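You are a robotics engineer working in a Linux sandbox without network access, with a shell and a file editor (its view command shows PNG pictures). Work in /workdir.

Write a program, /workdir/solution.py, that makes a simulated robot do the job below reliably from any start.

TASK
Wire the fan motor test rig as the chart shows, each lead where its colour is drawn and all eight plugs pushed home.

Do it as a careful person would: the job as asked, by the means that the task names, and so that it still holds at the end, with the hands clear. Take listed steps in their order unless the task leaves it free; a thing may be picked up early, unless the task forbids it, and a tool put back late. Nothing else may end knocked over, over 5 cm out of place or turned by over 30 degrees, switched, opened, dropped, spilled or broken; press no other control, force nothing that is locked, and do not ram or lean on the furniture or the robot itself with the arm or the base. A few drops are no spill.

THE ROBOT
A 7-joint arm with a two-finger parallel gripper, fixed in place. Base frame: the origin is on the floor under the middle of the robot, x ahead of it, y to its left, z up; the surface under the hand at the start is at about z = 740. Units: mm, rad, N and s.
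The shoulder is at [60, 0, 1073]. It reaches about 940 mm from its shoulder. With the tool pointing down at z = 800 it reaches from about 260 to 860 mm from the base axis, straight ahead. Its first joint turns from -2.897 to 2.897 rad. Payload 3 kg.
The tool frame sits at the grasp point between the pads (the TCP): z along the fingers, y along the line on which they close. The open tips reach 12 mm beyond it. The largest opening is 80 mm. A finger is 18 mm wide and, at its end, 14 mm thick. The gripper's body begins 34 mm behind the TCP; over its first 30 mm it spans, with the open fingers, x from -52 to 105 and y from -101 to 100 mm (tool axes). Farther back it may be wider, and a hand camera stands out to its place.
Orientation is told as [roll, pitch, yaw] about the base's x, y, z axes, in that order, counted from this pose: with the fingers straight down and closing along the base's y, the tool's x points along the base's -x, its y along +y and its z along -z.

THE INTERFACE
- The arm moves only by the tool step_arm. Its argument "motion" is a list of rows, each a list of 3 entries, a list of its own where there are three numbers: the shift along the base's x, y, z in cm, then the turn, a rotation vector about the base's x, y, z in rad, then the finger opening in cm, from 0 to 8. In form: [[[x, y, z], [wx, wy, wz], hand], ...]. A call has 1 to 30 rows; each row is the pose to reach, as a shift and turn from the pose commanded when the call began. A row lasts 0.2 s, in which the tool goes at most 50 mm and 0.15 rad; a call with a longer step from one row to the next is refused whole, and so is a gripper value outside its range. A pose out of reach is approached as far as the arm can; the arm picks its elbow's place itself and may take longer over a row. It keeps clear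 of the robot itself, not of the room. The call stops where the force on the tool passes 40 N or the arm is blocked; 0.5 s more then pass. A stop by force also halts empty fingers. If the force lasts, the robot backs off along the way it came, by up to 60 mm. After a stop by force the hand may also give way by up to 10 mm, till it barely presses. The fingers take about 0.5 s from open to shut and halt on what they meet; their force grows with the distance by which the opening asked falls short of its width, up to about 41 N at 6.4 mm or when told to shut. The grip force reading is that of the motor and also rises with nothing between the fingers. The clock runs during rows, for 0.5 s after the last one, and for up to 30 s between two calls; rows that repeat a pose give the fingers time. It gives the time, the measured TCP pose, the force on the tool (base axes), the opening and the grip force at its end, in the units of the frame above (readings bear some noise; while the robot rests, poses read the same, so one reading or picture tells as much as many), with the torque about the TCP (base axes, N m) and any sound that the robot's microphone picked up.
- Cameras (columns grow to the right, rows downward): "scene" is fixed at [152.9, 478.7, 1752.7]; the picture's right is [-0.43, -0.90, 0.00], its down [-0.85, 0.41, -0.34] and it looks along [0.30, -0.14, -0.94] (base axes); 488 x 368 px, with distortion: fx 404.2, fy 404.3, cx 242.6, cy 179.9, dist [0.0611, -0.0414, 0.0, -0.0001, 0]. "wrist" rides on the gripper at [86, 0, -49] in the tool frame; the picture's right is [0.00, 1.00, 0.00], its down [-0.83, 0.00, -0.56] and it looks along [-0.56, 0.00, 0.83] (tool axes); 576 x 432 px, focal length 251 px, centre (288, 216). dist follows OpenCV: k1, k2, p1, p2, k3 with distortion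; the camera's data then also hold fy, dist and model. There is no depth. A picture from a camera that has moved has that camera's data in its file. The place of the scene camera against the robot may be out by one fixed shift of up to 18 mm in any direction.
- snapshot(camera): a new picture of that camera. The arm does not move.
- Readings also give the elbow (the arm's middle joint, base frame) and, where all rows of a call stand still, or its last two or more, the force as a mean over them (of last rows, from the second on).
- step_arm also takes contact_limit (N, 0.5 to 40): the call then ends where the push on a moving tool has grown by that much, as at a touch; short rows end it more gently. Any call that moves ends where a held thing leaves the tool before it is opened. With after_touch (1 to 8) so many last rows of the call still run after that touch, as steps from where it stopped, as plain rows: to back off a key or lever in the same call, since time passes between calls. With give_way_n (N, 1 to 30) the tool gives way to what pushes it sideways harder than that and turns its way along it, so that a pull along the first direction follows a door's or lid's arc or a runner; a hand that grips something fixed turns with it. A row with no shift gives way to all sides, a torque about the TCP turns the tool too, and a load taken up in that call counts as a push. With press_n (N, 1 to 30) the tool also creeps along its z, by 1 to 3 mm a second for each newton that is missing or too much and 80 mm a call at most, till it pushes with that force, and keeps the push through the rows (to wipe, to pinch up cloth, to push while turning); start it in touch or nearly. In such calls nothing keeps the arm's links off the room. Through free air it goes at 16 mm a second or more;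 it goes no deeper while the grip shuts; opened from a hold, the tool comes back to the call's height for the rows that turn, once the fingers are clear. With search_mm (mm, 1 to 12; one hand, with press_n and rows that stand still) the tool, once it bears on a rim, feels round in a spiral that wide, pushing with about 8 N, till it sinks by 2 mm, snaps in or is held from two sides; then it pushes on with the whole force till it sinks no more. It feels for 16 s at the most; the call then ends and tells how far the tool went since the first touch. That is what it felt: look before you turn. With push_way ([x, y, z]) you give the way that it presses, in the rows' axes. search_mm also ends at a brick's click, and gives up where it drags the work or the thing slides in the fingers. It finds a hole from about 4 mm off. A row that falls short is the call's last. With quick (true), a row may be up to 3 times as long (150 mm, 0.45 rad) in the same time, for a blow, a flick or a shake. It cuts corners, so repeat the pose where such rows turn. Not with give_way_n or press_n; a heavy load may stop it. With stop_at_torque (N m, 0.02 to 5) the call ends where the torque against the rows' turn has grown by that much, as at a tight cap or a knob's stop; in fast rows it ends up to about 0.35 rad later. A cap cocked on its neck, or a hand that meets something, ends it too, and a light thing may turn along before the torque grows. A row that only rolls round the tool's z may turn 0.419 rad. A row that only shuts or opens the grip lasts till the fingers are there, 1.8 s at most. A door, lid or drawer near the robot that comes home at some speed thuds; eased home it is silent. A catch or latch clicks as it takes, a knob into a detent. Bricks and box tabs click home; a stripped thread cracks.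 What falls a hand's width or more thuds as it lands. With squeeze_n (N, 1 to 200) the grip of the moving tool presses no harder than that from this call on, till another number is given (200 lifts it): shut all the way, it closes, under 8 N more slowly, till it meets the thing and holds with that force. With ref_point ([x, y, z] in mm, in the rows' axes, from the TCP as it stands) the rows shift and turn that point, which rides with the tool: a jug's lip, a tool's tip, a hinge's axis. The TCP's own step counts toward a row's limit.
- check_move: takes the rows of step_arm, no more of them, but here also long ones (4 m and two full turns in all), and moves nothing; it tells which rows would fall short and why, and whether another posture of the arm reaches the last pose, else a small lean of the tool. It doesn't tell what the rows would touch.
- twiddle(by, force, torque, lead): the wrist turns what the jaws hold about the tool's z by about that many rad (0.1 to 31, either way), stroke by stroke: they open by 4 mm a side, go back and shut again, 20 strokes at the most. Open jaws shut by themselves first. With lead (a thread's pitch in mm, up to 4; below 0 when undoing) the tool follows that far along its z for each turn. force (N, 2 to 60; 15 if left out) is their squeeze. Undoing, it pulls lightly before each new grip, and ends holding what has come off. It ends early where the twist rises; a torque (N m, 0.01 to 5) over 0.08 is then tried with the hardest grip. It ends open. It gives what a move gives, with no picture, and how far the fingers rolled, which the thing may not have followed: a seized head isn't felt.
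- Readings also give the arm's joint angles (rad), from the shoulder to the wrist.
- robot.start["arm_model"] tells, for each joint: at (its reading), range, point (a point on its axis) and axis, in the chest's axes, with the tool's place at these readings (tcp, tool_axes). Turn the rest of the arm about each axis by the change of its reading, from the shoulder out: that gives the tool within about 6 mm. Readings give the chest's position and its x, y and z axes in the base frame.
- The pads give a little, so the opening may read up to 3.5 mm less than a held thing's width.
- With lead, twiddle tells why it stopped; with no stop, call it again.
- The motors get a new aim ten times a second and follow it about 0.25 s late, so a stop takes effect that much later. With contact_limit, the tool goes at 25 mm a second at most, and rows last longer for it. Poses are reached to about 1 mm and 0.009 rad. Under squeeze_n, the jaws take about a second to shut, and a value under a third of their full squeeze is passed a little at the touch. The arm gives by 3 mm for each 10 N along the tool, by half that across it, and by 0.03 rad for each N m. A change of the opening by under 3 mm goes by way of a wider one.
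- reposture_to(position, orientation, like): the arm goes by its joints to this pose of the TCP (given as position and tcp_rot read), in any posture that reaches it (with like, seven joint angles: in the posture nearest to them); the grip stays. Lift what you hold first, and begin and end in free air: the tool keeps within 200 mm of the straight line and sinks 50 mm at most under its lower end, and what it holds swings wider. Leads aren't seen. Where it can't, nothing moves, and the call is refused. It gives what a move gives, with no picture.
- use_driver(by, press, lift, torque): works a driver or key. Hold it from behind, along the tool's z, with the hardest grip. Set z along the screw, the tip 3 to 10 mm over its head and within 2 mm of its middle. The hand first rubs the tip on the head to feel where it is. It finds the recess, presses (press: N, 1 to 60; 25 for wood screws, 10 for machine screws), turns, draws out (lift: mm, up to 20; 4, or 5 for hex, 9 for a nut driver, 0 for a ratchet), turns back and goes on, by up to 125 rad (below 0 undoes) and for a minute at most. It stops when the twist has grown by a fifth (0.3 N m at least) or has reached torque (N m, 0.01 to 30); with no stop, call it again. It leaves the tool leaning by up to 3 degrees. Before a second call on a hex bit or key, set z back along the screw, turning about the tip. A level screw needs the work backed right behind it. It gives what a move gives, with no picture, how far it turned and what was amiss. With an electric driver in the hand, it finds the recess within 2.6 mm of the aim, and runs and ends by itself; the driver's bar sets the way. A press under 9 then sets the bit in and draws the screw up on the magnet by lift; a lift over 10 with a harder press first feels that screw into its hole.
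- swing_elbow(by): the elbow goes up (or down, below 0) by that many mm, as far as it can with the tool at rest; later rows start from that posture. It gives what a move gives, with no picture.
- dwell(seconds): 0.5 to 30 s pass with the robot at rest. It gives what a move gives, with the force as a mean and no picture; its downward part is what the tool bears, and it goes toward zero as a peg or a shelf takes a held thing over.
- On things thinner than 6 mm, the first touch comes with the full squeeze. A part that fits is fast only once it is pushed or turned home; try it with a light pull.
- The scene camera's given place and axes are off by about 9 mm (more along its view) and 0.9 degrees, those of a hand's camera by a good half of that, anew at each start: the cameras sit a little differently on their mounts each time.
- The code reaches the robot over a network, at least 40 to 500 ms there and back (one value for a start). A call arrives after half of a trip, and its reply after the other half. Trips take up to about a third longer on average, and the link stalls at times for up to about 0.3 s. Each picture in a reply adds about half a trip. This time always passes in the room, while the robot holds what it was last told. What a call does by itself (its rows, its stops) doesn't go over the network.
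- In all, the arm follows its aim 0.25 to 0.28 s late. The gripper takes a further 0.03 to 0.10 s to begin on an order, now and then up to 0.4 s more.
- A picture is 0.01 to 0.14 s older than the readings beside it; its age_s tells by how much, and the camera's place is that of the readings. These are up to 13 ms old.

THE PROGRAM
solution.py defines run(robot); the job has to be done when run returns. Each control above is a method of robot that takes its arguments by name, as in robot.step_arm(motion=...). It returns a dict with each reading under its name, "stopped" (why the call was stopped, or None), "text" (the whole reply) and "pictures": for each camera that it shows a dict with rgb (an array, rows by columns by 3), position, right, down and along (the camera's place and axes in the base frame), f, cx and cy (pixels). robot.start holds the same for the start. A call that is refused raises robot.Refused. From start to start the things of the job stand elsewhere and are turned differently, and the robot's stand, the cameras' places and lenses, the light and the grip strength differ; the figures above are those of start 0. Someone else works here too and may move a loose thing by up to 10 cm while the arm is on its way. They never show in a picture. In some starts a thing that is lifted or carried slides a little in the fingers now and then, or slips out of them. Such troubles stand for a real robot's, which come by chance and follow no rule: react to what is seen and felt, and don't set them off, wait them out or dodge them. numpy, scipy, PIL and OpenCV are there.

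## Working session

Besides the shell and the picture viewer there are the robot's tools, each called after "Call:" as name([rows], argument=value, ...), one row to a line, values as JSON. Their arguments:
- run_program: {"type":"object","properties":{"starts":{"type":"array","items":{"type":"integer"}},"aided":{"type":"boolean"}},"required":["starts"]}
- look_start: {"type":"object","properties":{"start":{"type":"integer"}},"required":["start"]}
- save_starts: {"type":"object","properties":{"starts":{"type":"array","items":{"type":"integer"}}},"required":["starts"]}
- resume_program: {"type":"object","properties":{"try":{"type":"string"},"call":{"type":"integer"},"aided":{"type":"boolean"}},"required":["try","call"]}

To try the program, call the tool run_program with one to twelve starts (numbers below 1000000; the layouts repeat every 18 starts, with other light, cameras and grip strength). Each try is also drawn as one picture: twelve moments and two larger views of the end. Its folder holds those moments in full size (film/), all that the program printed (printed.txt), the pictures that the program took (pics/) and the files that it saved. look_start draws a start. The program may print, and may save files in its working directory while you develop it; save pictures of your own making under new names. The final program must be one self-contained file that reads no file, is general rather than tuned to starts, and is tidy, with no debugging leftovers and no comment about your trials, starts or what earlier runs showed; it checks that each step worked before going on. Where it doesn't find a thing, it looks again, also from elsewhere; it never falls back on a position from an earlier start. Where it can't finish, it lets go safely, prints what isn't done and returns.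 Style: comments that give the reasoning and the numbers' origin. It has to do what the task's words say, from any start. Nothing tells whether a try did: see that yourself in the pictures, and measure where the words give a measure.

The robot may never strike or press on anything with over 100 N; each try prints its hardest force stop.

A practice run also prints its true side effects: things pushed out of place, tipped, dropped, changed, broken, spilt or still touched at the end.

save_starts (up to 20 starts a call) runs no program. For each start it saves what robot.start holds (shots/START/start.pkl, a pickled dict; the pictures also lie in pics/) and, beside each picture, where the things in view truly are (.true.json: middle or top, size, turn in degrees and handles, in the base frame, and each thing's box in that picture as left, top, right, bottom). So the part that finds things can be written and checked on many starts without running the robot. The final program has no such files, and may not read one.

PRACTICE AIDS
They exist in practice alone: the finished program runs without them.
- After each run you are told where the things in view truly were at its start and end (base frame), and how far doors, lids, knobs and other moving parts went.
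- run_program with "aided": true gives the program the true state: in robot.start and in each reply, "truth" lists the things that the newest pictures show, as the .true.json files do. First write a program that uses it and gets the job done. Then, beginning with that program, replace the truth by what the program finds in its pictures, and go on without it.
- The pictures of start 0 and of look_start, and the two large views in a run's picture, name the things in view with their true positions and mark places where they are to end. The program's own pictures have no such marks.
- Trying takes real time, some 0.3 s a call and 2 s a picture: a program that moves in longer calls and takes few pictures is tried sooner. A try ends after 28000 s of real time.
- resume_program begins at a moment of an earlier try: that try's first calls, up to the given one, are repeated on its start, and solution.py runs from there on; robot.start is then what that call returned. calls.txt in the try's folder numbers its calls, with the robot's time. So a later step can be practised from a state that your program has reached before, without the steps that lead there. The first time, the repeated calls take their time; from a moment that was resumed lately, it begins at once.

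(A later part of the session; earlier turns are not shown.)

```bash
cd /workdir && cat src/i_job.py
```

```text
CRUISE = 150.0                             # the TCP's height for crossing plugs, switch and motor
# Where the camera stands for a survey: place, heading and pitch in degrees. One row looks
# from the front, the other from behind, down into the gap between rail and boxes.
STATIONS = ([((-250, -300, 250), -15, 10)] + [((-240, y, 250), 0, 10) for y in (-150, 0, 150, 300)]
            + [((-190, 380, 250), 0, 0)] + [((-45, y, 240), 165 + y / 12, 22) for y in (360, 210, 70, -70, -200, -320)])
# The pads give, so a plug reads 13 mm by its sides and up to 19 by its edges, a cable about 2.
PLUG_WIDTHS, CABLE_WIDTHS = (11.5, 20.0), (0.7, 6.0)
FINGERTIP = 12.3                           # beyond the TCP, measured by touching the table
TABLE_LOW, TABLE_HIGH = np.array([-300.0, -470.0, 2.0]), np.array([150.0, 470.0, 124.0])


class Stuck(Exception):
    """The job can't be carried on."""


def raised(p, height):
    return np.array([p[0], p[1], max(p[2], height)])


def camera_pose(place, heading, pitch):
    R = tool_axes(np.radians(heading), np.radians(pitch))
    return place - R @ CAMERA_AT, R


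class Job:
    def __init__(self, robot):
        self.robot, self.arm, self.scene = robot, Arm(robot), Scene()
        self.wiring, self.views = {}, {}
        self.failures, self.detours = [], Counter()

    def planner(self):
        return Planner(self.arm, self.scene, self.wiring, self.failures, self.detours)

    # ----- getting about

    def unrolling(self, p, R):
        """From a pose with the forearm turned over, the way to an upright hand over the open table."""
        arm = self.arm
        if abs(arm.forearm_roll(p, R)) < 1.6:
            return []
        at, half = np.array([-120, np.clip(p[1], -170, 330), CRUISE + 25]), arm.half_rolled(p, R)
        return [(at, half), (at, arm.upright(at, half, at))]

    def route(self, p, R):
        """The shortest of a few ways to a pose that keeps clear of the wall, the chart and the rig."""
        arm = self.arm

        def room(poses):
            points, axes = (np.array(column) for column in zip(*poses))
            return np.minimum(*FIXED.clearance(points, axes, arm.opening)).min()

        def inward(q):
            return np.array([min(q[0], -150), np.clip(q[1], -260, 330), max(q[2], CRUISE + 30)])

        leaving, arriving = self.unrolling(arm.p, arm.R), [(p, R)] + self.unrolling(p, R)
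        first, last = ([(arm.p, arm.R)] + leaving)[-1], arriving[-1]
        a, b = inward(first[0]), inward(last[0])
        ways = ([], [(a, first[1])], [(b, last[1])], [(a, first[1]), (b, last[1])],
                [(a, arm.upright(*first, a)), (b, arm.upright(*last, b))])
        need = min(20, room([first, last]) - 1)
        way = next((way for way in ways if room(arm.steps(way + [last], 15, 0.1, first)) > need), ways[-1])
        return leaving + way + arriving[::-1]

    def travel(self, p, R, **options):
        """Bring the empty hand to a pose, by way of the cruising height."""
        arm = self.arm
        for _ in range(2):
            self.rise()
            if arm.go(*self.route(raised(p, CRUISE), R), (p, R), **options):
                return True
            self.unwind()
        return False

    def rise(self):
        arm = self.arm
        if arm.p[2] < CRUISE - 25:
            arm.go((raised(arm.p, CRUISE - 15), arm.R))

    def unwind(self):
        """Give the arm a fresh posture, high over the middle of the open table."""
        arm, middle = self.arm, np.array([-230.0, 60.0, 280.0])
        self.rise()
        arm.go(*self.route(middle, arm.upright(arm.p, arm.R, middle)))
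        arm.unwind(middle)

    # ----- looking

    def pictures(self, poses):
        self.arm.opening = 80.0
        return [self.arm.picture() for p, R in poses if self.travel(p, R, rest=2)]

    def locate(self):
        """Find the rig, then calibrate the hand's camera on it during a first survey."""
        arm = self.arm
        score, rig = max((spot_rig(View(picture)) for picture in self.robot.start["pictures"].values()),
                         key=lambda found: found[0])
        arm.use(rig)
        over = self.pictures([camera_pose((-250, 0, 380), 0, 10)])[0].place(arm.mount, Rig(0, 0, 0, 0))
        score, rig = match_rig(over, rig.t, 60, rig.pose[3] + np.radians(np.arange(-6, 6.1, 0.5)), 2.0)
        arm.use(rig)
        self.visit(STATIONS[:6])
        aside = self.pictures([camera_pose((-110, 150, 240), 90, 10)])
        self.visit(STATIONS[6:])
        rig, arm.mount, agree = calibrate([over, *aside, *self.views.values()], rig, arm.mount)
        if agree < 30:
            raise Stuck("the rig was not found")
        arm.use(rig)
        self.scene.update([read_colours(view, 80.0) for view in self.views.values()], TABLE_LOW, TABLE_HIGH)

    def visit(self, stations):
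        for station in stations:
            self.views.pop(station, None)
            for view in self.pictures([camera_pose(*station)]):
                self.views[station] = view

    def survey(self, y_low=-470, y_high=470):
        """Look over the table again between these limits."""
        stations = [s for s in STATIONS if y_low - 130 < s[0][1] < y_high + 130]
        if self.arm.angles(self.arm.p, self.arm.R)[0] > np.pi / 2:
            stations.reverse()
        self.visit(stations)
        views = [read_colours(self.views[station], 80.0) for station in stations if station in self.views]
        low, high = TABLE_LOW.copy(), TABLE_HIGH.copy()
        low[1], high[1] = max(y_low, low[1]), min(y_high, high[1])
        # Black on black is hard to see, so a finger decides whether a plug has come out.
        if not all([self.press_home(socket) for socket in self.scene.unseen(views, low[1], high[1])]):
            return self.survey()
        self.scene.update(views, low, high)

    def look_closely(self, point):
        """Look at one place from three more sides, the hand standing as near above it as there is room."""
        arm, poses = self.arm, []
        shifts = lattice(np.arange(-120, 1, 15), np.arange(-60, 121, 15), [0])
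        for heading in (-60, 15, 95):
            R = np.repeat([tool_axes(np.radians(heading), np.radians(8))], len(shifts), 0)
            p = raised(point + 90 * UP, CRUISE - 10) + shifts + 15 * R[0, :, 0] * [-1, -1, 0]
            cost = (np.linalg.norm(shifts, axis=1) + 1000 * (np.minimum(*FIXED.clearance(p, R, 80.0)) < 15)
                    + 1000 * (arm.strain(p, R) > 0.7))
            if cost.min() < 1000:
                poses.append((p[np.argmin(cost)], R[0]))
        if arm.angles(arm.p, arm.R)[0] > 1.0:
            poses.reverse()
        views = [read_colours(view, 80.0) for view in self.pictures(poses)]
        views += [view for view in self.views.values() if abs(view.t[1] - point[1]) < 170]
        centre = np.round(point / CELL) * CELL
        self.scene.update(views, np.maximum(centre - [70, 70, 1000], TABLE_LOW),
                          np.minimum(centre + [70, 70, 1000], TABLE_HIGH))

    def sees(self, colour, points):
        """Whether a new picture shows this colour at these points."""
        view = read_colours(self.arm.picture(), self.arm.width)
        # Gloss and shadow hide much of a black lead, so some of the points have to do.
        votes = sample(cv2.dilate(view.votes, np.ones((9, 9), "u1")), view.project(points[None]))[0]
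        seen = in_sight(view, points)
        return (votes[seen, COLOURS.index(colour)] > -0.2).sum() >= 0.25 * seen.sum()

    def check_hold(self, step):
        """Whether the plug still shows between the fingers. If it has slid across the camera's
        line of sight, which is all that one picture can tell, the hold is set right."""
        arm = self.arm
        arm.go(rest=2)
        if not PLUG_WIDTHS[0] < arm.width < PLUG_WIDTHS[1]:
            return False
        view = read_colours(arm.picture(), arm.width)
        view.hand[:], view.floor[:] = False, 0
        R = arm.R @ step.hold[1].T
        centre = arm.p - R @ step.hold[0]
        across = unit(np.cross(arm.R[:, 1], centre - view.t))
        belief = np.diag([10.0] * 3 + [100.0] * 3)
        belief[:3, :3] -= 9.94 * np.outer(across, across)
        # Gloss can fake an edge, so a pose farther off has to fit clearly better.
        plug = max((fit_plug(Plug(step.colour, centre + slid * across, R), [view], belief) for slid in (0, -6, 6)),
                   key=lambda fit: fit.quality - 0.025 * np.linalg.norm(fit.centre - centre))
        if plug.quality > 0.5 and np.linalg.norm(plug.centre - centre) > 2.5:
            centre = plug.centre
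            step.hold = ((arm.p - centre) @ R, step.hold[1])
        body = centre + lattice(np.linspace(-12, 10, 5), [-4.5, 4.5], [-4.5, 4.5]) @ R.T
        return COLOURS[np.argmax(sample(view.tint, view.project(body)).mean(0))] == step.colour

    # ----- taking hold and letting go

    def take(self, step, opening, marks):
        """Come down on a grasp, if the marks still show the lead there, and shut the fingers."""
        arm = self.arm
        arm.opening = opening
        if not self.travel(raised(step.p + 45 * UP, CRUISE), step.R):
            return False
        if not arm.can([(step.p, step.R)]):
            self.unwind()
            if not (self.travel(raised(step.p + 45 * UP, CRUISE), step.R) and arm.can([(step.p, step.R)])):
                return False
        if not (arm.go((step.p + 45 * UP, step.R), step=20, rest=2) and self.sees(step.colour, marks)):
            return False
        if arm.go((step.p + 6 * UP, step.R), contact_limit=6):
            arm.go((step.p, step.R), step=1.5, rest=1, contact_limit=4)
        # A cable under a fingertip stops it 4 mm early, which may still do.
        if np.linalg.norm(arm.p - step.p) > 5:
            return False
        arm.grip(0.0)
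        return True

    def carry(self, *poses):
        """Move with a lead in the hand; a snag ends the move before the pull does harm."""
        return self.arm.go(*poses, step=20, contact_limit=8)

    def carry_to(self, places, way_to):
        """Carry the held plug to the first of these places that the arm can get to."""
        arm = self.arm
        if not self.carry((raised(arm.p, CRUISE - 25), arm.R)):
            return None
        for place in places[:12:2]:
            way, last = way_to(place)
            if arm.can(way + last):
                return place if self.carry(*way) else None
        return None

    def release(self, opening):
        self.arm.grip(opening)
        self.arm.go((raised(self.arm.p + 30 * UP, CRUISE - 15), self.arm.R), step=15)

    def set_down(self):
        """Lower what is held, where the hand is, and let go of it."""
        arm, firm = self.arm, self.scene.firm()
        drop = min(min(firm.clearance(arm.p, arm.R, PLUG_OPENING)) - 6, firm.above(arm.p, wide=True) - 25)
        if drop > 0:
            arm.shift(-drop * UP, contact_limit=4)
        self.release(PLUG_OPENING)

    def pick_plug(self, step):
        arm = self.arm
        if not self.take(step, PLUG_OPENING, step.plug.at(np.linspace(-10, 14, 7), 0, 0)):
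            return False
        # Where the fingers stopped early, they hold the plug higher up.
        short = (arm.p - step.p)[2] * step.R[2] * [1, 0, 1]
        step.hold = (step.hold[0] + step.hold[1] @ short, step.hold[1])
        if not (PLUG_WIDTHS[0] < arm.width < PLUG_WIDTHS[1] and self.carry((arm.p + 25 * UP, arm.R))
                and self.check_hold(step)):
            arm.go((step.p + 2 * UP, step.R), contact_limit=4)
            self.release(PLUG_OPENING)
            return False
        self.scene.loose.remove(step.plug)
        return True

    def lay_plug(self, step):
        """Lay the held plug on the open table and let go of it."""
        arm = self.arm
        berth = arm.width > PLUG_WIDTHS[0] and self.carry_to(self.planner().berths(step), lambda berth: (
            self.route(raised(berth.p, CRUISE - 30), berth.R) + [(berth.p + 25 * UP, berth.R)], [(berth.p, berth.R)]))
        if not berth:
            self.set_down()
            return False
        arm.go((berth.p + 2 * UP, berth.R), step=3, contact_limit=3)
        self.release(PLUG_OPENING)
        return True

    # ----- the three kinds of step

    def lay_out(self, step):
        return self.pick_plug(step) and self.lay_plug(step)

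    def connect(self, step):
        if not self.pick_plug(step):
            return False
        connected = self.insert(step)
        if not self.arm.opening:
            self.lay_plug(step)
        return connected

    def insert(self, step):
        """Carry the held plug to its socket, feel the pin in and push it home."""
        arm, hover = self.arm, (PIN_LENGTH + 28) * UP
        seats = self.planner().seats(step.hold, step.socket, self.scene.firm(), arm.angles(arm.p, arm.R)[0])
        # Coming from the front keeps the cable from winding round plugs that are in.
        seat = self.carry_to(seats, lambda seat: (
            self.route(seat.p + hover + [-90, 0, 5], seat.R) + [(seat.p + hover, seat.R)], [(seat.p, seat.R)]))
        if not (seat and self.check_hold(step)):
            return False
        # The pads fix the pin across them, so it can only be off along them: turned about
        # the grip, or shifted. The search finds a hole from 4 mm off, so tries are 7 mm apart.
        across = seat.R[:, 1]
        for side in (0, 1, -1):
            frame = turn(side * np.radians(3) * across) @ seat.frame
            tip = SOCKETS[step.socket] + 7 * side * np.cross(across, -UP)
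            p, R = carried(tip - (HALF[0] + PIN_LENGTH) * frame[:, 0], frame, step.hold)
            if not (min(FIXED.clearance(p - PIN_LENGTH * UP, R, arm.width)) > 0 and arm.width > PLUG_WIDTHS[0]
                    and self.carry((p + 12 * UP, R))):
                return False
            arm.shift(-20 * UP, step=1.5, contact_limit=2)
            # The socket's spring takes up to 25 N, too much for a pin that is still on the rim.
            snapped = arm.press(15, search=5) or (arm.p[2] < p[2] - 5 and arm.press(28))
            arm.press(1)
            # With no snap, a pin that resists a light pull is in all the same.
            if snapped or not arm.go((raised(arm.p, p[2] + 12), arm.R), step=3, contact_limit=5):
                self.release(arm.width + 10)
                self.scene.seated[step.socket] = Plug(step.colour, SOCKETS[step.socket] + HALF[0] * UP, seat.frame)
                return snapped or self.press_home(step.socket)
        return False

    def press_home(self, socket):
        """Push on a plug's tail with the shut fingers. The height tells whether it is home;
        if not, the plug counts as loose again."""
        arm, R = self.arm, tool_axes(0)
        home = SOCKETS[socket] + (2 * HALF[0] + FINGERTIP) * UP
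        arm.opening = 0.0
        if self.travel(home + (PIN_LENGTH + 8) * UP, R):
            arm.picture()
            # The arm gives by 3 mm for each 10 N, so 9 mm too deep make about 25 N.
            arm.go((home + 3 * UP, R), step=3, contact_limit=25)
            arm.go((home - 9 * UP, R), step=1, rest=2, contact_limit=25)
        height = arm.measured()[0][2] - home[2]
        arm.go((raised(arm.p, CRUISE - 15), arm.R), step=15)
        arm.opening = PLUG_OPENING
        if abs(height) > 3:
            del self.scene.seated[socket]
        return abs(height) <= 3

    def fetch(self, step):
        arm, end = self.arm, step.end
        marks = end.cable.beads[np.linalg.norm(end.cable.beads - step.at, axis=1) < 15]
        if not self.take(step, CABLE_OPENING, marks):
            return False
        if not CABLE_WIDTHS[0] < arm.width < CABLE_WIDTHS[1]:
            self.release(CABLE_OPENING + 5)
            return False
        # The plug comes out best straight upwards, and then hangs clear of the boxes.
        height = step.hang + 2 * HALF[0] + BOX_TOP
        top = np.array([min(end.at[0], max(arm.p[0], -20)), max(end.at[1], min(arm.p[1], -340)), height])
        if len(self.planner().free_sockets(step.colour)) == 1:
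            slack = np.sqrt(max((LEAD_LENGTH - step.hang - 30) ** 2 - (height - end.other[2]) ** 2, 80 ** 2))
            apart = top[:2] - end.other[:2]
            top[:2] = end.other[:2] + apart * min(1, slack / np.linalg.norm(apart))
        if min(FIXED.clearance(top, arm.R, 0.0)) < 15:
            top[:2] = arm.p[:2]
        R = arm.upright(arm.p, arm.R, step.spot)
        laid = (self.carry((raised(arm.p + 12 * UP, 90), arm.R), (raised(top, arm.p[2] + 20), arm.R))
                and self.carry(*self.route(step.spot + height * UP, R))
                and self.carry((step.spot + (step.hang + 20) * UP, R), (step.rest + 30 * UP, R)))
        self.set_down()
        return laid

    # ----- the job

    def next_step(self):
        """Choose a step, and look closely at its place. None if the closer look didn't bear it out."""
        rough = self.planner().choose()
        if rough is None:
            self.failures.clear()
            self.survey()
            return None
        self.look_closely(rough.at)
        step = self.planner().choose(rough)
        if step and np.linalg.norm(step.at - rough.at) < 55:
            return step
        self.failures.append((rough.p, rough.R))
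        return None

    def all_home(self):
        """Once all plugs are in, press each again: later work may have tugged at it."""
        if len(self.scene.seated) == len(SOCKETS) and not all([self.press_home(k) for k in range(len(SOCKETS))]):
            self.survey()
        return len(self.scene.seated) == len(SOCKETS)

    def work(self):
        self.locate()
        self.wiring = dict(red=[1, 2], yellow=[0, 4], blue=[5, 6], black=[3, 7])
        for _ in range(60):
            if self.all_home():
                return
            step = self.next_step()
            if step is None:
                continue
            touched = self.scene.clouds[step.colour][:, 1]
            done = getattr(self, step.kind)(step)
            if not done or step.kind != "connect":
                self.failures.append((step.p, step.R))
            self.detours[step.colour] = 0 if done and step.kind == "connect" else self.detours[step.colour] + 1
            if not self.arm.opening:
                self.release(PLUG_OPENING)
            touched = np.r_[touched, self.arm.p[1]]
            self.rise()
            self.arm.go(*self.unrolling(self.arm.p, self.arm.R))
            if self.arm.wound:
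                self.unwind()
            self.survey(CELL * (touched.min() // CELL) - 90, CELL * (touched.max() // CELL) + 90)
        raise Stuck("too many attempts")


def run(robot):
    job = Job(robot)
    try:
        job.work()
    except Stuck as reason:
        print("Not done:", reason)
```

```bash
cd /workdir && cat src/e_cable.py src/f_arm.py src/g_room.py
```

```text
LEAD_LENGTH = 430.0                        # between the sleeves, traced in pictures


def piece_worth(start, first, end, last):
    """How well a piece of cable fits that leaves along one direction and arrives along another.

    Up to 10 mm count as seen, the rest as a gap. A bend of 10 mm radius, the sharpest
    that the leads take, cancels the gain; heights are less sure, so they count half."""
    length = np.linalg.norm(end - start, axis=-1)
    a, b = ((x * [1, 1, 0.5]) for x in (unit(end - start) - first, last - unit(end - start)))
    bending = 250 * ((a + b) ** 2 + 2 * (a - b) ** 2).sum(-1) / (length + 10)
    return np.minimum(length, 10) - 0.35 * np.maximum(length - 10, 0) - bending


class Cable:
    """The middle line of one lead's carved points, as beads with their directions."""

    def __init__(self, points, plugs):
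        for plug in plugs:
            points = points[~plug.holds(points, 3.0)]
        tree, rows = cKDTree(points), [np.zeros(7)]
        for seed in points[np.unique(np.floor(points / 4.0), axis=0, return_index=True)[1]]:
            for _ in range(2):
                near = points[tree.query_ball_point(seed, 9.0)]
                spread, axes = np.linalg.eigh(np.cov(near.T, bias=True))
                way, offset = axes[:, 2], near.mean(0) - seed
                seed = seed + offset - way * (offset @ way)
            if len(near) >= 6 and spread[2] > 6:
                rows.append([*seed, *way, np.sqrt(max(spread[0] + spread[1], 0))])
        rows = np.array(rows)[1:]
        rows = rows[np.unique(np.floor(rows[:, :3] / 4.0), axis=0, return_index=True)[1]]
        self.apart = np.linalg.norm(rows[:, None, :3] - rows[:, :3], axis=-1)
        # Specks that are shorter than a finger is wide are noise.
        _, part = csgraph.connected_components(self.apart < 8)
        keep = np.isin(part, [k for k in np.unique(part) if self.apart[np.ix_(part == k, part == k)].max() > 18])
        rows, self.apart, self.part = rows[keep], self.apart[np.ix_(keep, keep)], part[keep]
        self.beads, self.ways, self.girth = rows[:, :3], rows[:, 3:6], rows[:, 6]

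    def trace(self, start, goal=None):
        """Follow the cable from a (point, direction), straight on through its own crossings.

        A beam search for the smooth path that explains most beads. Gives the distance along
        it for each bead (infinite off the path), its last (point, direction) and its length."""
        count = len(self.beads)
        at, way = np.vstack([self.beads] * 2), np.vstack([self.ways, -self.ways])
        apart = np.tile(self.apart, (2, 2))
        worth = np.where((apart > 6) & (apart < 100), piece_worth(at[:, None], way[:, None], at, way), -np.inf)
        finish = np.zeros(2 * count) if goal is None else np.maximum(piece_worth(at, way, goal[0], -goal[1]), -50)
        scores, lengths = piece_worth(*start, at, way), np.linalg.norm(at - start[0], axis=1)
        paths, used, best = np.arange(2 * count)[:, None], apart < 6, (-np.inf, [])
        while True:
            beam = np.argsort(-scores)[:40]
            beam = beam[(scores[beam] > -60) & (lengths[beam] < LEAD_LENGTH + 30)]
            if not len(beam):
                break
            scores, lengths, paths, used = scores[beam], lengths[beam], paths[beam], used[beam]
            total = scores + finish[paths[:, -1]]
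            if total.max() > best[0]:
                best = (total.max(), paths[np.argmax(total)])
            onward = np.where(used, -np.inf, scores[:, None] + worth[paths[:, -1]])
            parent, node = onward.argmax(0), np.arange(2 * count)
            scores, lengths = onward[parent, node], lengths[parent] + apart[paths[parent, -1], node]
            paths, used = np.column_stack([paths[parent], node]), used[parent] | (apart < 6)
        path = best[1]
        if not len(path):
            return np.full(count, np.inf), start, 0.0
        along = np.cumsum(np.linalg.norm(np.diff(np.vstack([start[0], at[path]]), axis=0), axis=1))
        off = apart[path, :count]
        return np.where(off.min(0) < 6, along[off.argmin(0)], np.inf), (at[path[-1]], way[path[-1]]), along[-1]

    def one_end(self):
        """An end of what is seen, as (point, direction into the cable), traced from the longest piece."""
        core = np.flatnonzero(self.part == np.argmax(np.bincount(self.part)))
        k = core[np.argmin(self.girth[core])]
        _, (point, way), _ = self.trace((self.beads[k], self.ways[k]))
        return point, -way

    def crowded(self, along):
        """For each bead, whether another strand would come between the fingers with it."""
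        on = np.isfinite(along)
        off = self.beads[:, None] - self.beads[on]
        near = (np.hypot(off[..., 0], off[..., 1]) < 14) & (off[..., 2] < 12)
        return (near & (np.abs(along[:, None] - along[on]) > 50)).any(1)
# From the arm's model: the shoulder, the sixth joint's place behind the TCP and beside
# the tool's axis, the two long links, and the fifth axis' angle to the forearm.
SHOULDER = np.array([60.0, 0.0, 1073.0])
WRIST_BACK, WRIST_ASIDE = 207.0, 88.0
UPPER_ARM, FOREARM, FOREARM_KINK = 326.6, 392.8, 0.21
# The last joint's range is centred this far to the left of the way the arm points.
MID_HEADING, HEADING_RANGE = np.pi / 4, 2.86
BEND_BACK = 0.35                           # of the 0.58 rad that the sixth joint has


class Arm:
    """Moves the tool and takes pictures; all poses are in the rig's frame."""

    def __init__(self, robot):
        self.robot, self.reply = robot, robot.start
        self.opening, self.mount = 80.0, np.zeros(6)
        self.use(Rig(0, 0, 0, 0))

    def use(self, rig):
        self.rig, self.bias = rig, np.zeros(3)
        self.shoulder = (SHOULDER - rig.t) @ rig.R
        self.p, self.R = self.measured()

    def measured(self):
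        R = Rotation.from_euler("xyz", self.reply["tcp_rot"]).as_matrix() @ TOOL_DOWN
        return (np.array(self.reply["position"]) - self.rig.t) @ self.rig.R + self.bias, self.rig.R.T @ R

    def wrist(self, p, R):
        """With the elbow up: how far the hand is bent down from the forearm, how far to the
        left, and the distance from shoulder to wrist."""
        out = p - WRIST_BACK * R[..., 2] - self.shoulder
        ahead = unit(out * [1, 1, 0])
        forward, left = (ahead * R[..., 2]).sum(-1), np.cross(ahead, R[..., 2])[..., 2]
        lean = np.arctan2(forward, -R[..., 2, 2])
        joint = (ahead * out).sum(-1) + 1j * out[..., 2] - WRIST_ASIDE * np.exp(1j * lean) * np.sqrt(1 - left ** 2)
        span = np.abs(joint)
        fold = np.arccos(np.clip((FOREARM ** 2 + span ** 2 - UPPER_ARM ** 2) / (2 * FOREARM * span), -1, 1))
        return np.pi / 2 + np.angle(joint) - fold - FOREARM_KINK - lean, np.arcsin(left), span

    def forearm_roll(self, p, R):
        """How far the forearm has to turn over; the wrist itself bends back a little."""
        down, left, _ = self.wrist(p, R)
        return np.arctan2(left, down + BEND_BACK)

    def mid_heading(self, p, R):
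        out = p - self.shoulder
        return np.arctan2(out[..., 1], out[..., 0]) + MID_HEADING - self.forearm_roll(p, R)

    def angles(self, p, R):
        """Heading and tilt vector of poses, and the last joint's angle from mid range."""
        lean = np.cross(-UP, R[..., 2])
        tilt = unit(lean) * np.arctan2(np.linalg.norm(lean, axis=-1), -R[..., 2, 2])[..., None]
        side = Rotation.from_rotvec(-tilt).apply(np.array(R[..., 1]))
        middle = self.mid_heading(p, R)
        off = (np.arctan2(-side[..., 0], side[..., 1]) - middle + np.pi) % (2 * np.pi) - np.pi
        return middle + off, tilt, off

    def upright(self, p, R, at):
        """Axes that point straight down at another place, turned as little as the wrist allows."""
        middle = self.mid_heading(at, TOOL_DOWN)
        return tool_axes(np.clip(self.angles(p, R)[0], middle - HEADING_RANGE + 0.6, middle + HEADING_RANGE - 0.6))

    def half_rolled(self, p, R):
        """Axes on the way to these, with the hand leaning sideways. Straight forwards, it would
        run into the wrist's stop; by this way round the forearm turns over instead."""
        tilt = self.angles(p, R)[1]
        return yawed(np.copysign(0.9, self.forearm_roll(p, R))) @ turn(0.85 * unit(tilt) - tilt) @ R

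    def strain(self, p, R):
        """0 for poses that are well within reach, over 1 for those beyond it."""
        down, left, span = self.wrist(p, R)
        stretch = (span - UPPER_ARM - FOREARM + 45) / 40
        twist = (np.abs(self.angles(p, R)[2]) - HEADING_RANGE + 0.7) / 0.55
        # The forearm turns by 164 degrees at most, so the hand can't bend far straight back.
        back = np.minimum((-down - 0.15) / 0.35, (0.55 - np.abs(left)) / 0.3)
        return np.maximum(np.maximum(stretch, twist), np.maximum(back, 0))

    @property
    def wound(self):
        """Whether the elbow or the forearm has turned far aside, which brings joints near their ends."""
        joints = self.reply["joint angles"]
        return abs(joints[2]) > 0.8 or abs(joints[4]) > 1.3

    def steps(self, poses, length, angle, start=None):
        """Poses along straight lines through the given ones, at most so far apart."""
        out, (p0, R0) = [], start or (self.p, self.R)
        for p1, R1 in poses:
            (h0, t0, _), (h1, t1, _) = self.angles(p0, R0), self.angles(p1, R1)
            swing = np.hypot(h1 - h0, 1.1 * np.linalg.norm(t1 - t0)) * (1 + 0.15 * np.linalg.norm(t1 - t0))
            count = max(1, int(np.ceil(max(np.linalg.norm(p1 - p0) / length, swing / angle))))
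            out += [(p0 + s * (p1 - p0), turn(t0 + s * (t1 - t0)) @ tool_axes(h0 + s * (h1 - h0)))
                    for s in np.arange(1, count + 1) / count]
            p0, R0 = p1, R1
        return out

    def rows(self, poses):
        rows, last = [], np.array([0.0, 0.0, 0.0, 1.0])
        for p, R in poses:
            # The quaternion keeps its sign, so that the vectors go on smoothly past half a turn.
            quaternion = Rotation.from_matrix(R @ self.R.T).as_quat()
            last = quaternion * np.copysign(1, quaternion @ last)
            vector = unit(last[:3]) * 2 * np.arctan2(np.linalg.norm(last[:3]), last[3])
            rows.append([(self.rig.R @ (p - self.p) / 10).tolist(), (self.rig.R @ vector).tolist(), self.opening / 10])
        return rows

    def can(self, poses):
        """Whether the arm, from where it is, gets through all these poses."""
        return "would fall short" not in self.robot.check_move(motion=self.rows(self.steps(poses, 400, 0.9)[:30]))

    def go(self, *poses, step=45.0, rest=0, **options):
        """Move through the poses, by step mm a row at most. False if the move ended early."""
        todo = self.steps(poses or [(self.p, self.R)], step, 0.14)
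        todo += todo[-1:] * rest
        while todo:
            # 20 rows turn by less than half a turn, so that their vectors are unambiguous.
            count = 20 if np.linalg.norm(turn_of(todo[:20][-1][1] @ self.R.T)) > 1.0 else 30
            part, todo = todo[:count], todo[count:]
            self.reply = self.robot.step_arm(motion=self.rows(part), **options)
            p, R = self.measured()
            if (self.reply["stopped"] or np.linalg.norm(p - part[-1][0]) > 9
                    or np.linalg.norm(turn_of(R @ part[-1][1].T)) > 0.07):
                self.p, self.R = p, R
                return False
            self.p, self.R = part[-1]
        return True

    def shift(self, by, **options):
        return self.go((self.p + by, self.R), **options)

    def grip(self, opening):
        """Set the fingers' opening and give the width that they come to."""
        self.opening = opening
        # A stop by force halts the fingers too.
        self.go(rest=3) or self.go(rest=3)
        return self.width

    @property
    def width(self):
        return self.reply["grip_width"]

    def press(self, force, search=None):
        """Push straight down with this force, feeling round for a hole if asked. True at a snap."""
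        options = {"search_mm": search} if search else {}
        self.reply = self.robot.step_arm(motion=self.rows([(self.p, self.R)] * 10), press_n=force,
                                         push_way=[0, 0, -1], **options)
        self.p, self.R = self.measured()
        return "snap" in self.reply["text"]

    def picture(self):
        """A placed view from the hand; it also corrects where the tool is taken to be."""
        view = View(self.robot.snapshot(camera="wrist")["pictures"]["wrist"]).place(self.mount, self.rig)
        self.bias = self.bias + view.tool_p - self.measured()[0]
        self.p, self.R = view.tool_p, view.tool_R
        return view

    def unwind(self, p):
        """Come to p, pointing down, with the elbow up and the wrist in mid range."""
        target = self.rig.to_base(p)
        bearing = float(np.arctan2(target[1] - SHOULDER[1], target[0] - SHOULDER[0]))
        try:
            self.reply = self.robot.reposture_to(position=target.tolist(), orientation=[0.0, 0.0, bearing],
                                                 like=[bearing, 0.2, 0.0, 2.2, 0.0, 0.75, 0.8])
        except self.robot.Refused:
            return False
        self.p, self.R = self.measured()
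        return True
def lattice(*axes):
    return np.stack(np.meshgrid(*axes, indexing="ij"), -1).reshape(-1, len(axes))


def finger_points(opening):
    """Points on both fingers, in the tool's frame."""
    xs = np.linspace(-9, 9, 5)
    one = np.vstack([lattice(xs, np.linspace(0, 14, 4), [12, 5, -2, -9]), lattice(xs[::2], [10, 20], [-19]),
                     lattice(xs[::2], [12, 25], [-28])]) + [0, opening / 2, 0]
    return np.vstack([one, one * [1, -1, 1]])


def body_points():
    """Points on the gripper's body, its camera and the wrist, in the tool's frame.

    The spans are the task's; the corners were found by touching the table at a slant."""
    ys, ring = np.linspace(-101, 101, 21), np.linspace(0, 2 * np.pi, 24, endpoint=False)
    section = [(x, -34) for x in np.linspace(-32, 32, 7)]
    section += [(-43, -40), (-53, -46), (-53, -65), (-53, -90), (32, -50), (32, -70), (32, -90)]
    camera = [(70, -48), (80, -42), (93, -46), (100, -52), (105, -59), (114, -70), (112, -88), (70, -75), (50, -90)]
    return np.array([(x, y, z) for x, z in section for y in ys]
                    + [(x, y, z) for x, z in camera for y in (-17, -6, 6, 17)]
                    + [(60 * np.cos(a), 60 * np.sin(a), z) for a in ring for z in (-110, -140, -180, -230, -290)])


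BODY = body_points()
PLUG_POINTS = np.vstack([lattice(np.linspace(-17, 17, 18), np.linspace(-7, 7, 8), [-7, 7]),
                         lattice(np.linspace(-17, 17, 18), [-7, 7], np.linspace(-7, 7, 8)),
                         lattice([-17, 17], np.linspace(-7, 7, 8), np.linspace(-7, 7, 8)),
                         lattice(np.linspace(17, 35, 10), [-1, 1], [-1, 1]),
                         lattice([SLEEVE_X - 2, SLEEVE_X + 2], np.linspace(7, 16, 6), [-2, 2])])


def posed(points, p, R):
    """Points of the tool's frame, at one pose or at many."""
    return points @ np.swapaxes(R, -1, -2) + p[..., None, :]


class Relief:
    """A map of how high things stand. The hand comes down and goes up straight, so it
    is free wherever all its points are above this map."""

    LOW, SIZE = np.array([-440.0, -600.0]), (420, 620)

    def __init__(self, points=np.zeros((0, 3)), floor=None):
        self.map = np.zeros(self.SIZE, "f4") if floor is None else floor.map.copy()
        np.maximum.at(self.map, self.cells(points), points[:, 2])
        self.wide = cv2.dilate(self.map, np.ones((7, 7), "u1"))
        self.near = cv2.dilate(self.map, cv2.getStructuringElement(cv2.MORPH_CROSS, (3, 3)))

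    def cells(self, points):
        index = np.clip(np.round((points[..., :2] - self.LOW) / CELL), 0, np.array(self.SIZE) - 1).astype(int)
        return index[..., 0], index[..., 1]

    def above(self, points, wide=False):
        """How far points are above it, allowing 2 mm to the sides, or 6 if wide."""
        return points[..., 2] - (self.wide if wide else self.near)[self.cells(points)]

    def brushed(self, points):
        """The share of the points that are in or under something."""
        cells = self.cells(points)
        return (ramp(self.map[cells] - points[..., 2], -1.5, 1.5) * (self.map[cells] > 0)).mean(-1)

    def clearance(self, p, R, opening):
        """The room under the fingers and under the rest of the hand."""
        return (self.above(posed(finger_points(opening), p, R)).min(-1),
                self.above(posed(BODY, p, R), wide=True).min(-1))


def fixed_relief():
    """The rig, with a berth round what may not be touched: switch, motor, chart and wall."""
    points = lattice(*(low + CELL * np.arange(n) for low, n in zip(Relief.LOW, Relief.SIZE)), [0.0])
    x, y = points[:, 0], points[:, 1]
    points[:, 2] = np.max([ground(points),
                           85 * (np.hypot(x - 70, y - 233) < 22),
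                           100 * (np.hypot(x - 69, y + 76) < 34), 125 * (np.hypot(x - 69, y + 76) < 14),
                           # The chart leans back from just behind the boxes, wherever it stands.
                           np.clip(2.5 * (x - 100), 0, 330) * (np.abs(y) < 340),
                           1000 * ((y < TABLE_Y[0] + 2) | (x > TABLE_X[1] - 5))], 0)
    return Relief(points)


FIXED = fixed_relief()


class Scene:
    """What has been seen of the leads."""

    def __init__(self):
        self.clouds = {colour: np.zeros((0, 3)) for colour in COLOURS}
        self.loose, self.seated = [], {}

    def update(self, views, low, high):
        """Replace what is known between two corners with what these views show there."""
        def within(points, rim=0):
            return ((points[..., :2] >= np.add(low[:2], rim)) & (points[..., :2] < np.add(high[:2], -rim))).all(-1)

        for colour, points in carve(views, low, high).items():
            self.clouds[colour] = np.vstack([self.clouds[colour][~within(self.clouds[colour])], points])
            for plug in self.seated.values():
                points = points[~plug.holds(points, 8.0)]
            # A plug that the border cuts is better known from before.
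            found = [plug for plug in find_plugs(colour, points, views) if within(plug.centre, 12)]
            found += [plug for plug in self.plugs(colour) if not within(plug.centre, 12)
                      and not any(np.linalg.norm(plug.centre - other.centre) < 15 for other in found)]
            left = 2 - sum(plug.colour == colour for plug in self.seated.values())
            self.loose = [plug for plug in self.loose if plug.colour != colour] + found[:left]

    def unseen(self, views, y_low, y_high):
        """The sockets between these limits in which the views don't show the plug that should be there."""
        def votes(plug):
            near = [view for view in views if abs(view.t[1] - plug.centre[1]) < 200]
            return votes_for(near, plug.colour, plug.at(np.linspace(-11, 9, 6)[None], 0, 0)).mean() if near else 1

        return [socket for socket, plug in self.seated.items() if y_low < plug.centre[1] < y_high and votes(plug) < -0.15]

    def plugs(self, colour):
        return [plug for plug in self.loose if plug.colour == colour]

    def all_plugs(self):
        return [*self.loose, *self.seated.values()]

    def covered(self, socket, but=None):
        """Whether a cable lies where a plug in this socket would stand."""
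        off = np.vstack([points for colour, points in self.clouds.items() if colour != but]) - MARKS[socket]
        return ((np.hypot(off[:, 0], off[:, 1]) < HALF[1]) & (off[:, 2] > 0) & (off[:, 2] < 40)).sum() > 4

    def buried(self, colour, beads):
        """Whether another loose lead lies across this one at any of these beads."""
        done = [plug.colour for plug in self.seated.values()]
        others = [points for name, points in self.clouds.items() if name != colour and done.count(name) < 2]
        return (Relief(np.vstack([np.zeros((0, 3)), *others])).above(beads) < -3).sum() > 1

    def firm(self, but=None):
        """The relief of the rig and of the plugs that have been made out well."""
        plugs = [plug for plug in self.all_plugs() if plug is not but and plug.known]
        return Relief(np.vstack([np.zeros((0, 3))] + [plug.at(*PLUG_POINTS.T) for plug in plugs]), FIXED)

    def soft(self, colours=COLOURS):
        """The relief of the cables, without the excess that carving leaves round plugs."""
        points = np.vstack([self.clouds[colour] for colour in colours])
        for plug in self.all_plugs():
            if plug.known:
                points = points[~plug.holds(points, 3.0) & ~plug.holds(points - 7 * UP, 1.0)]
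        return Relief(points)
```

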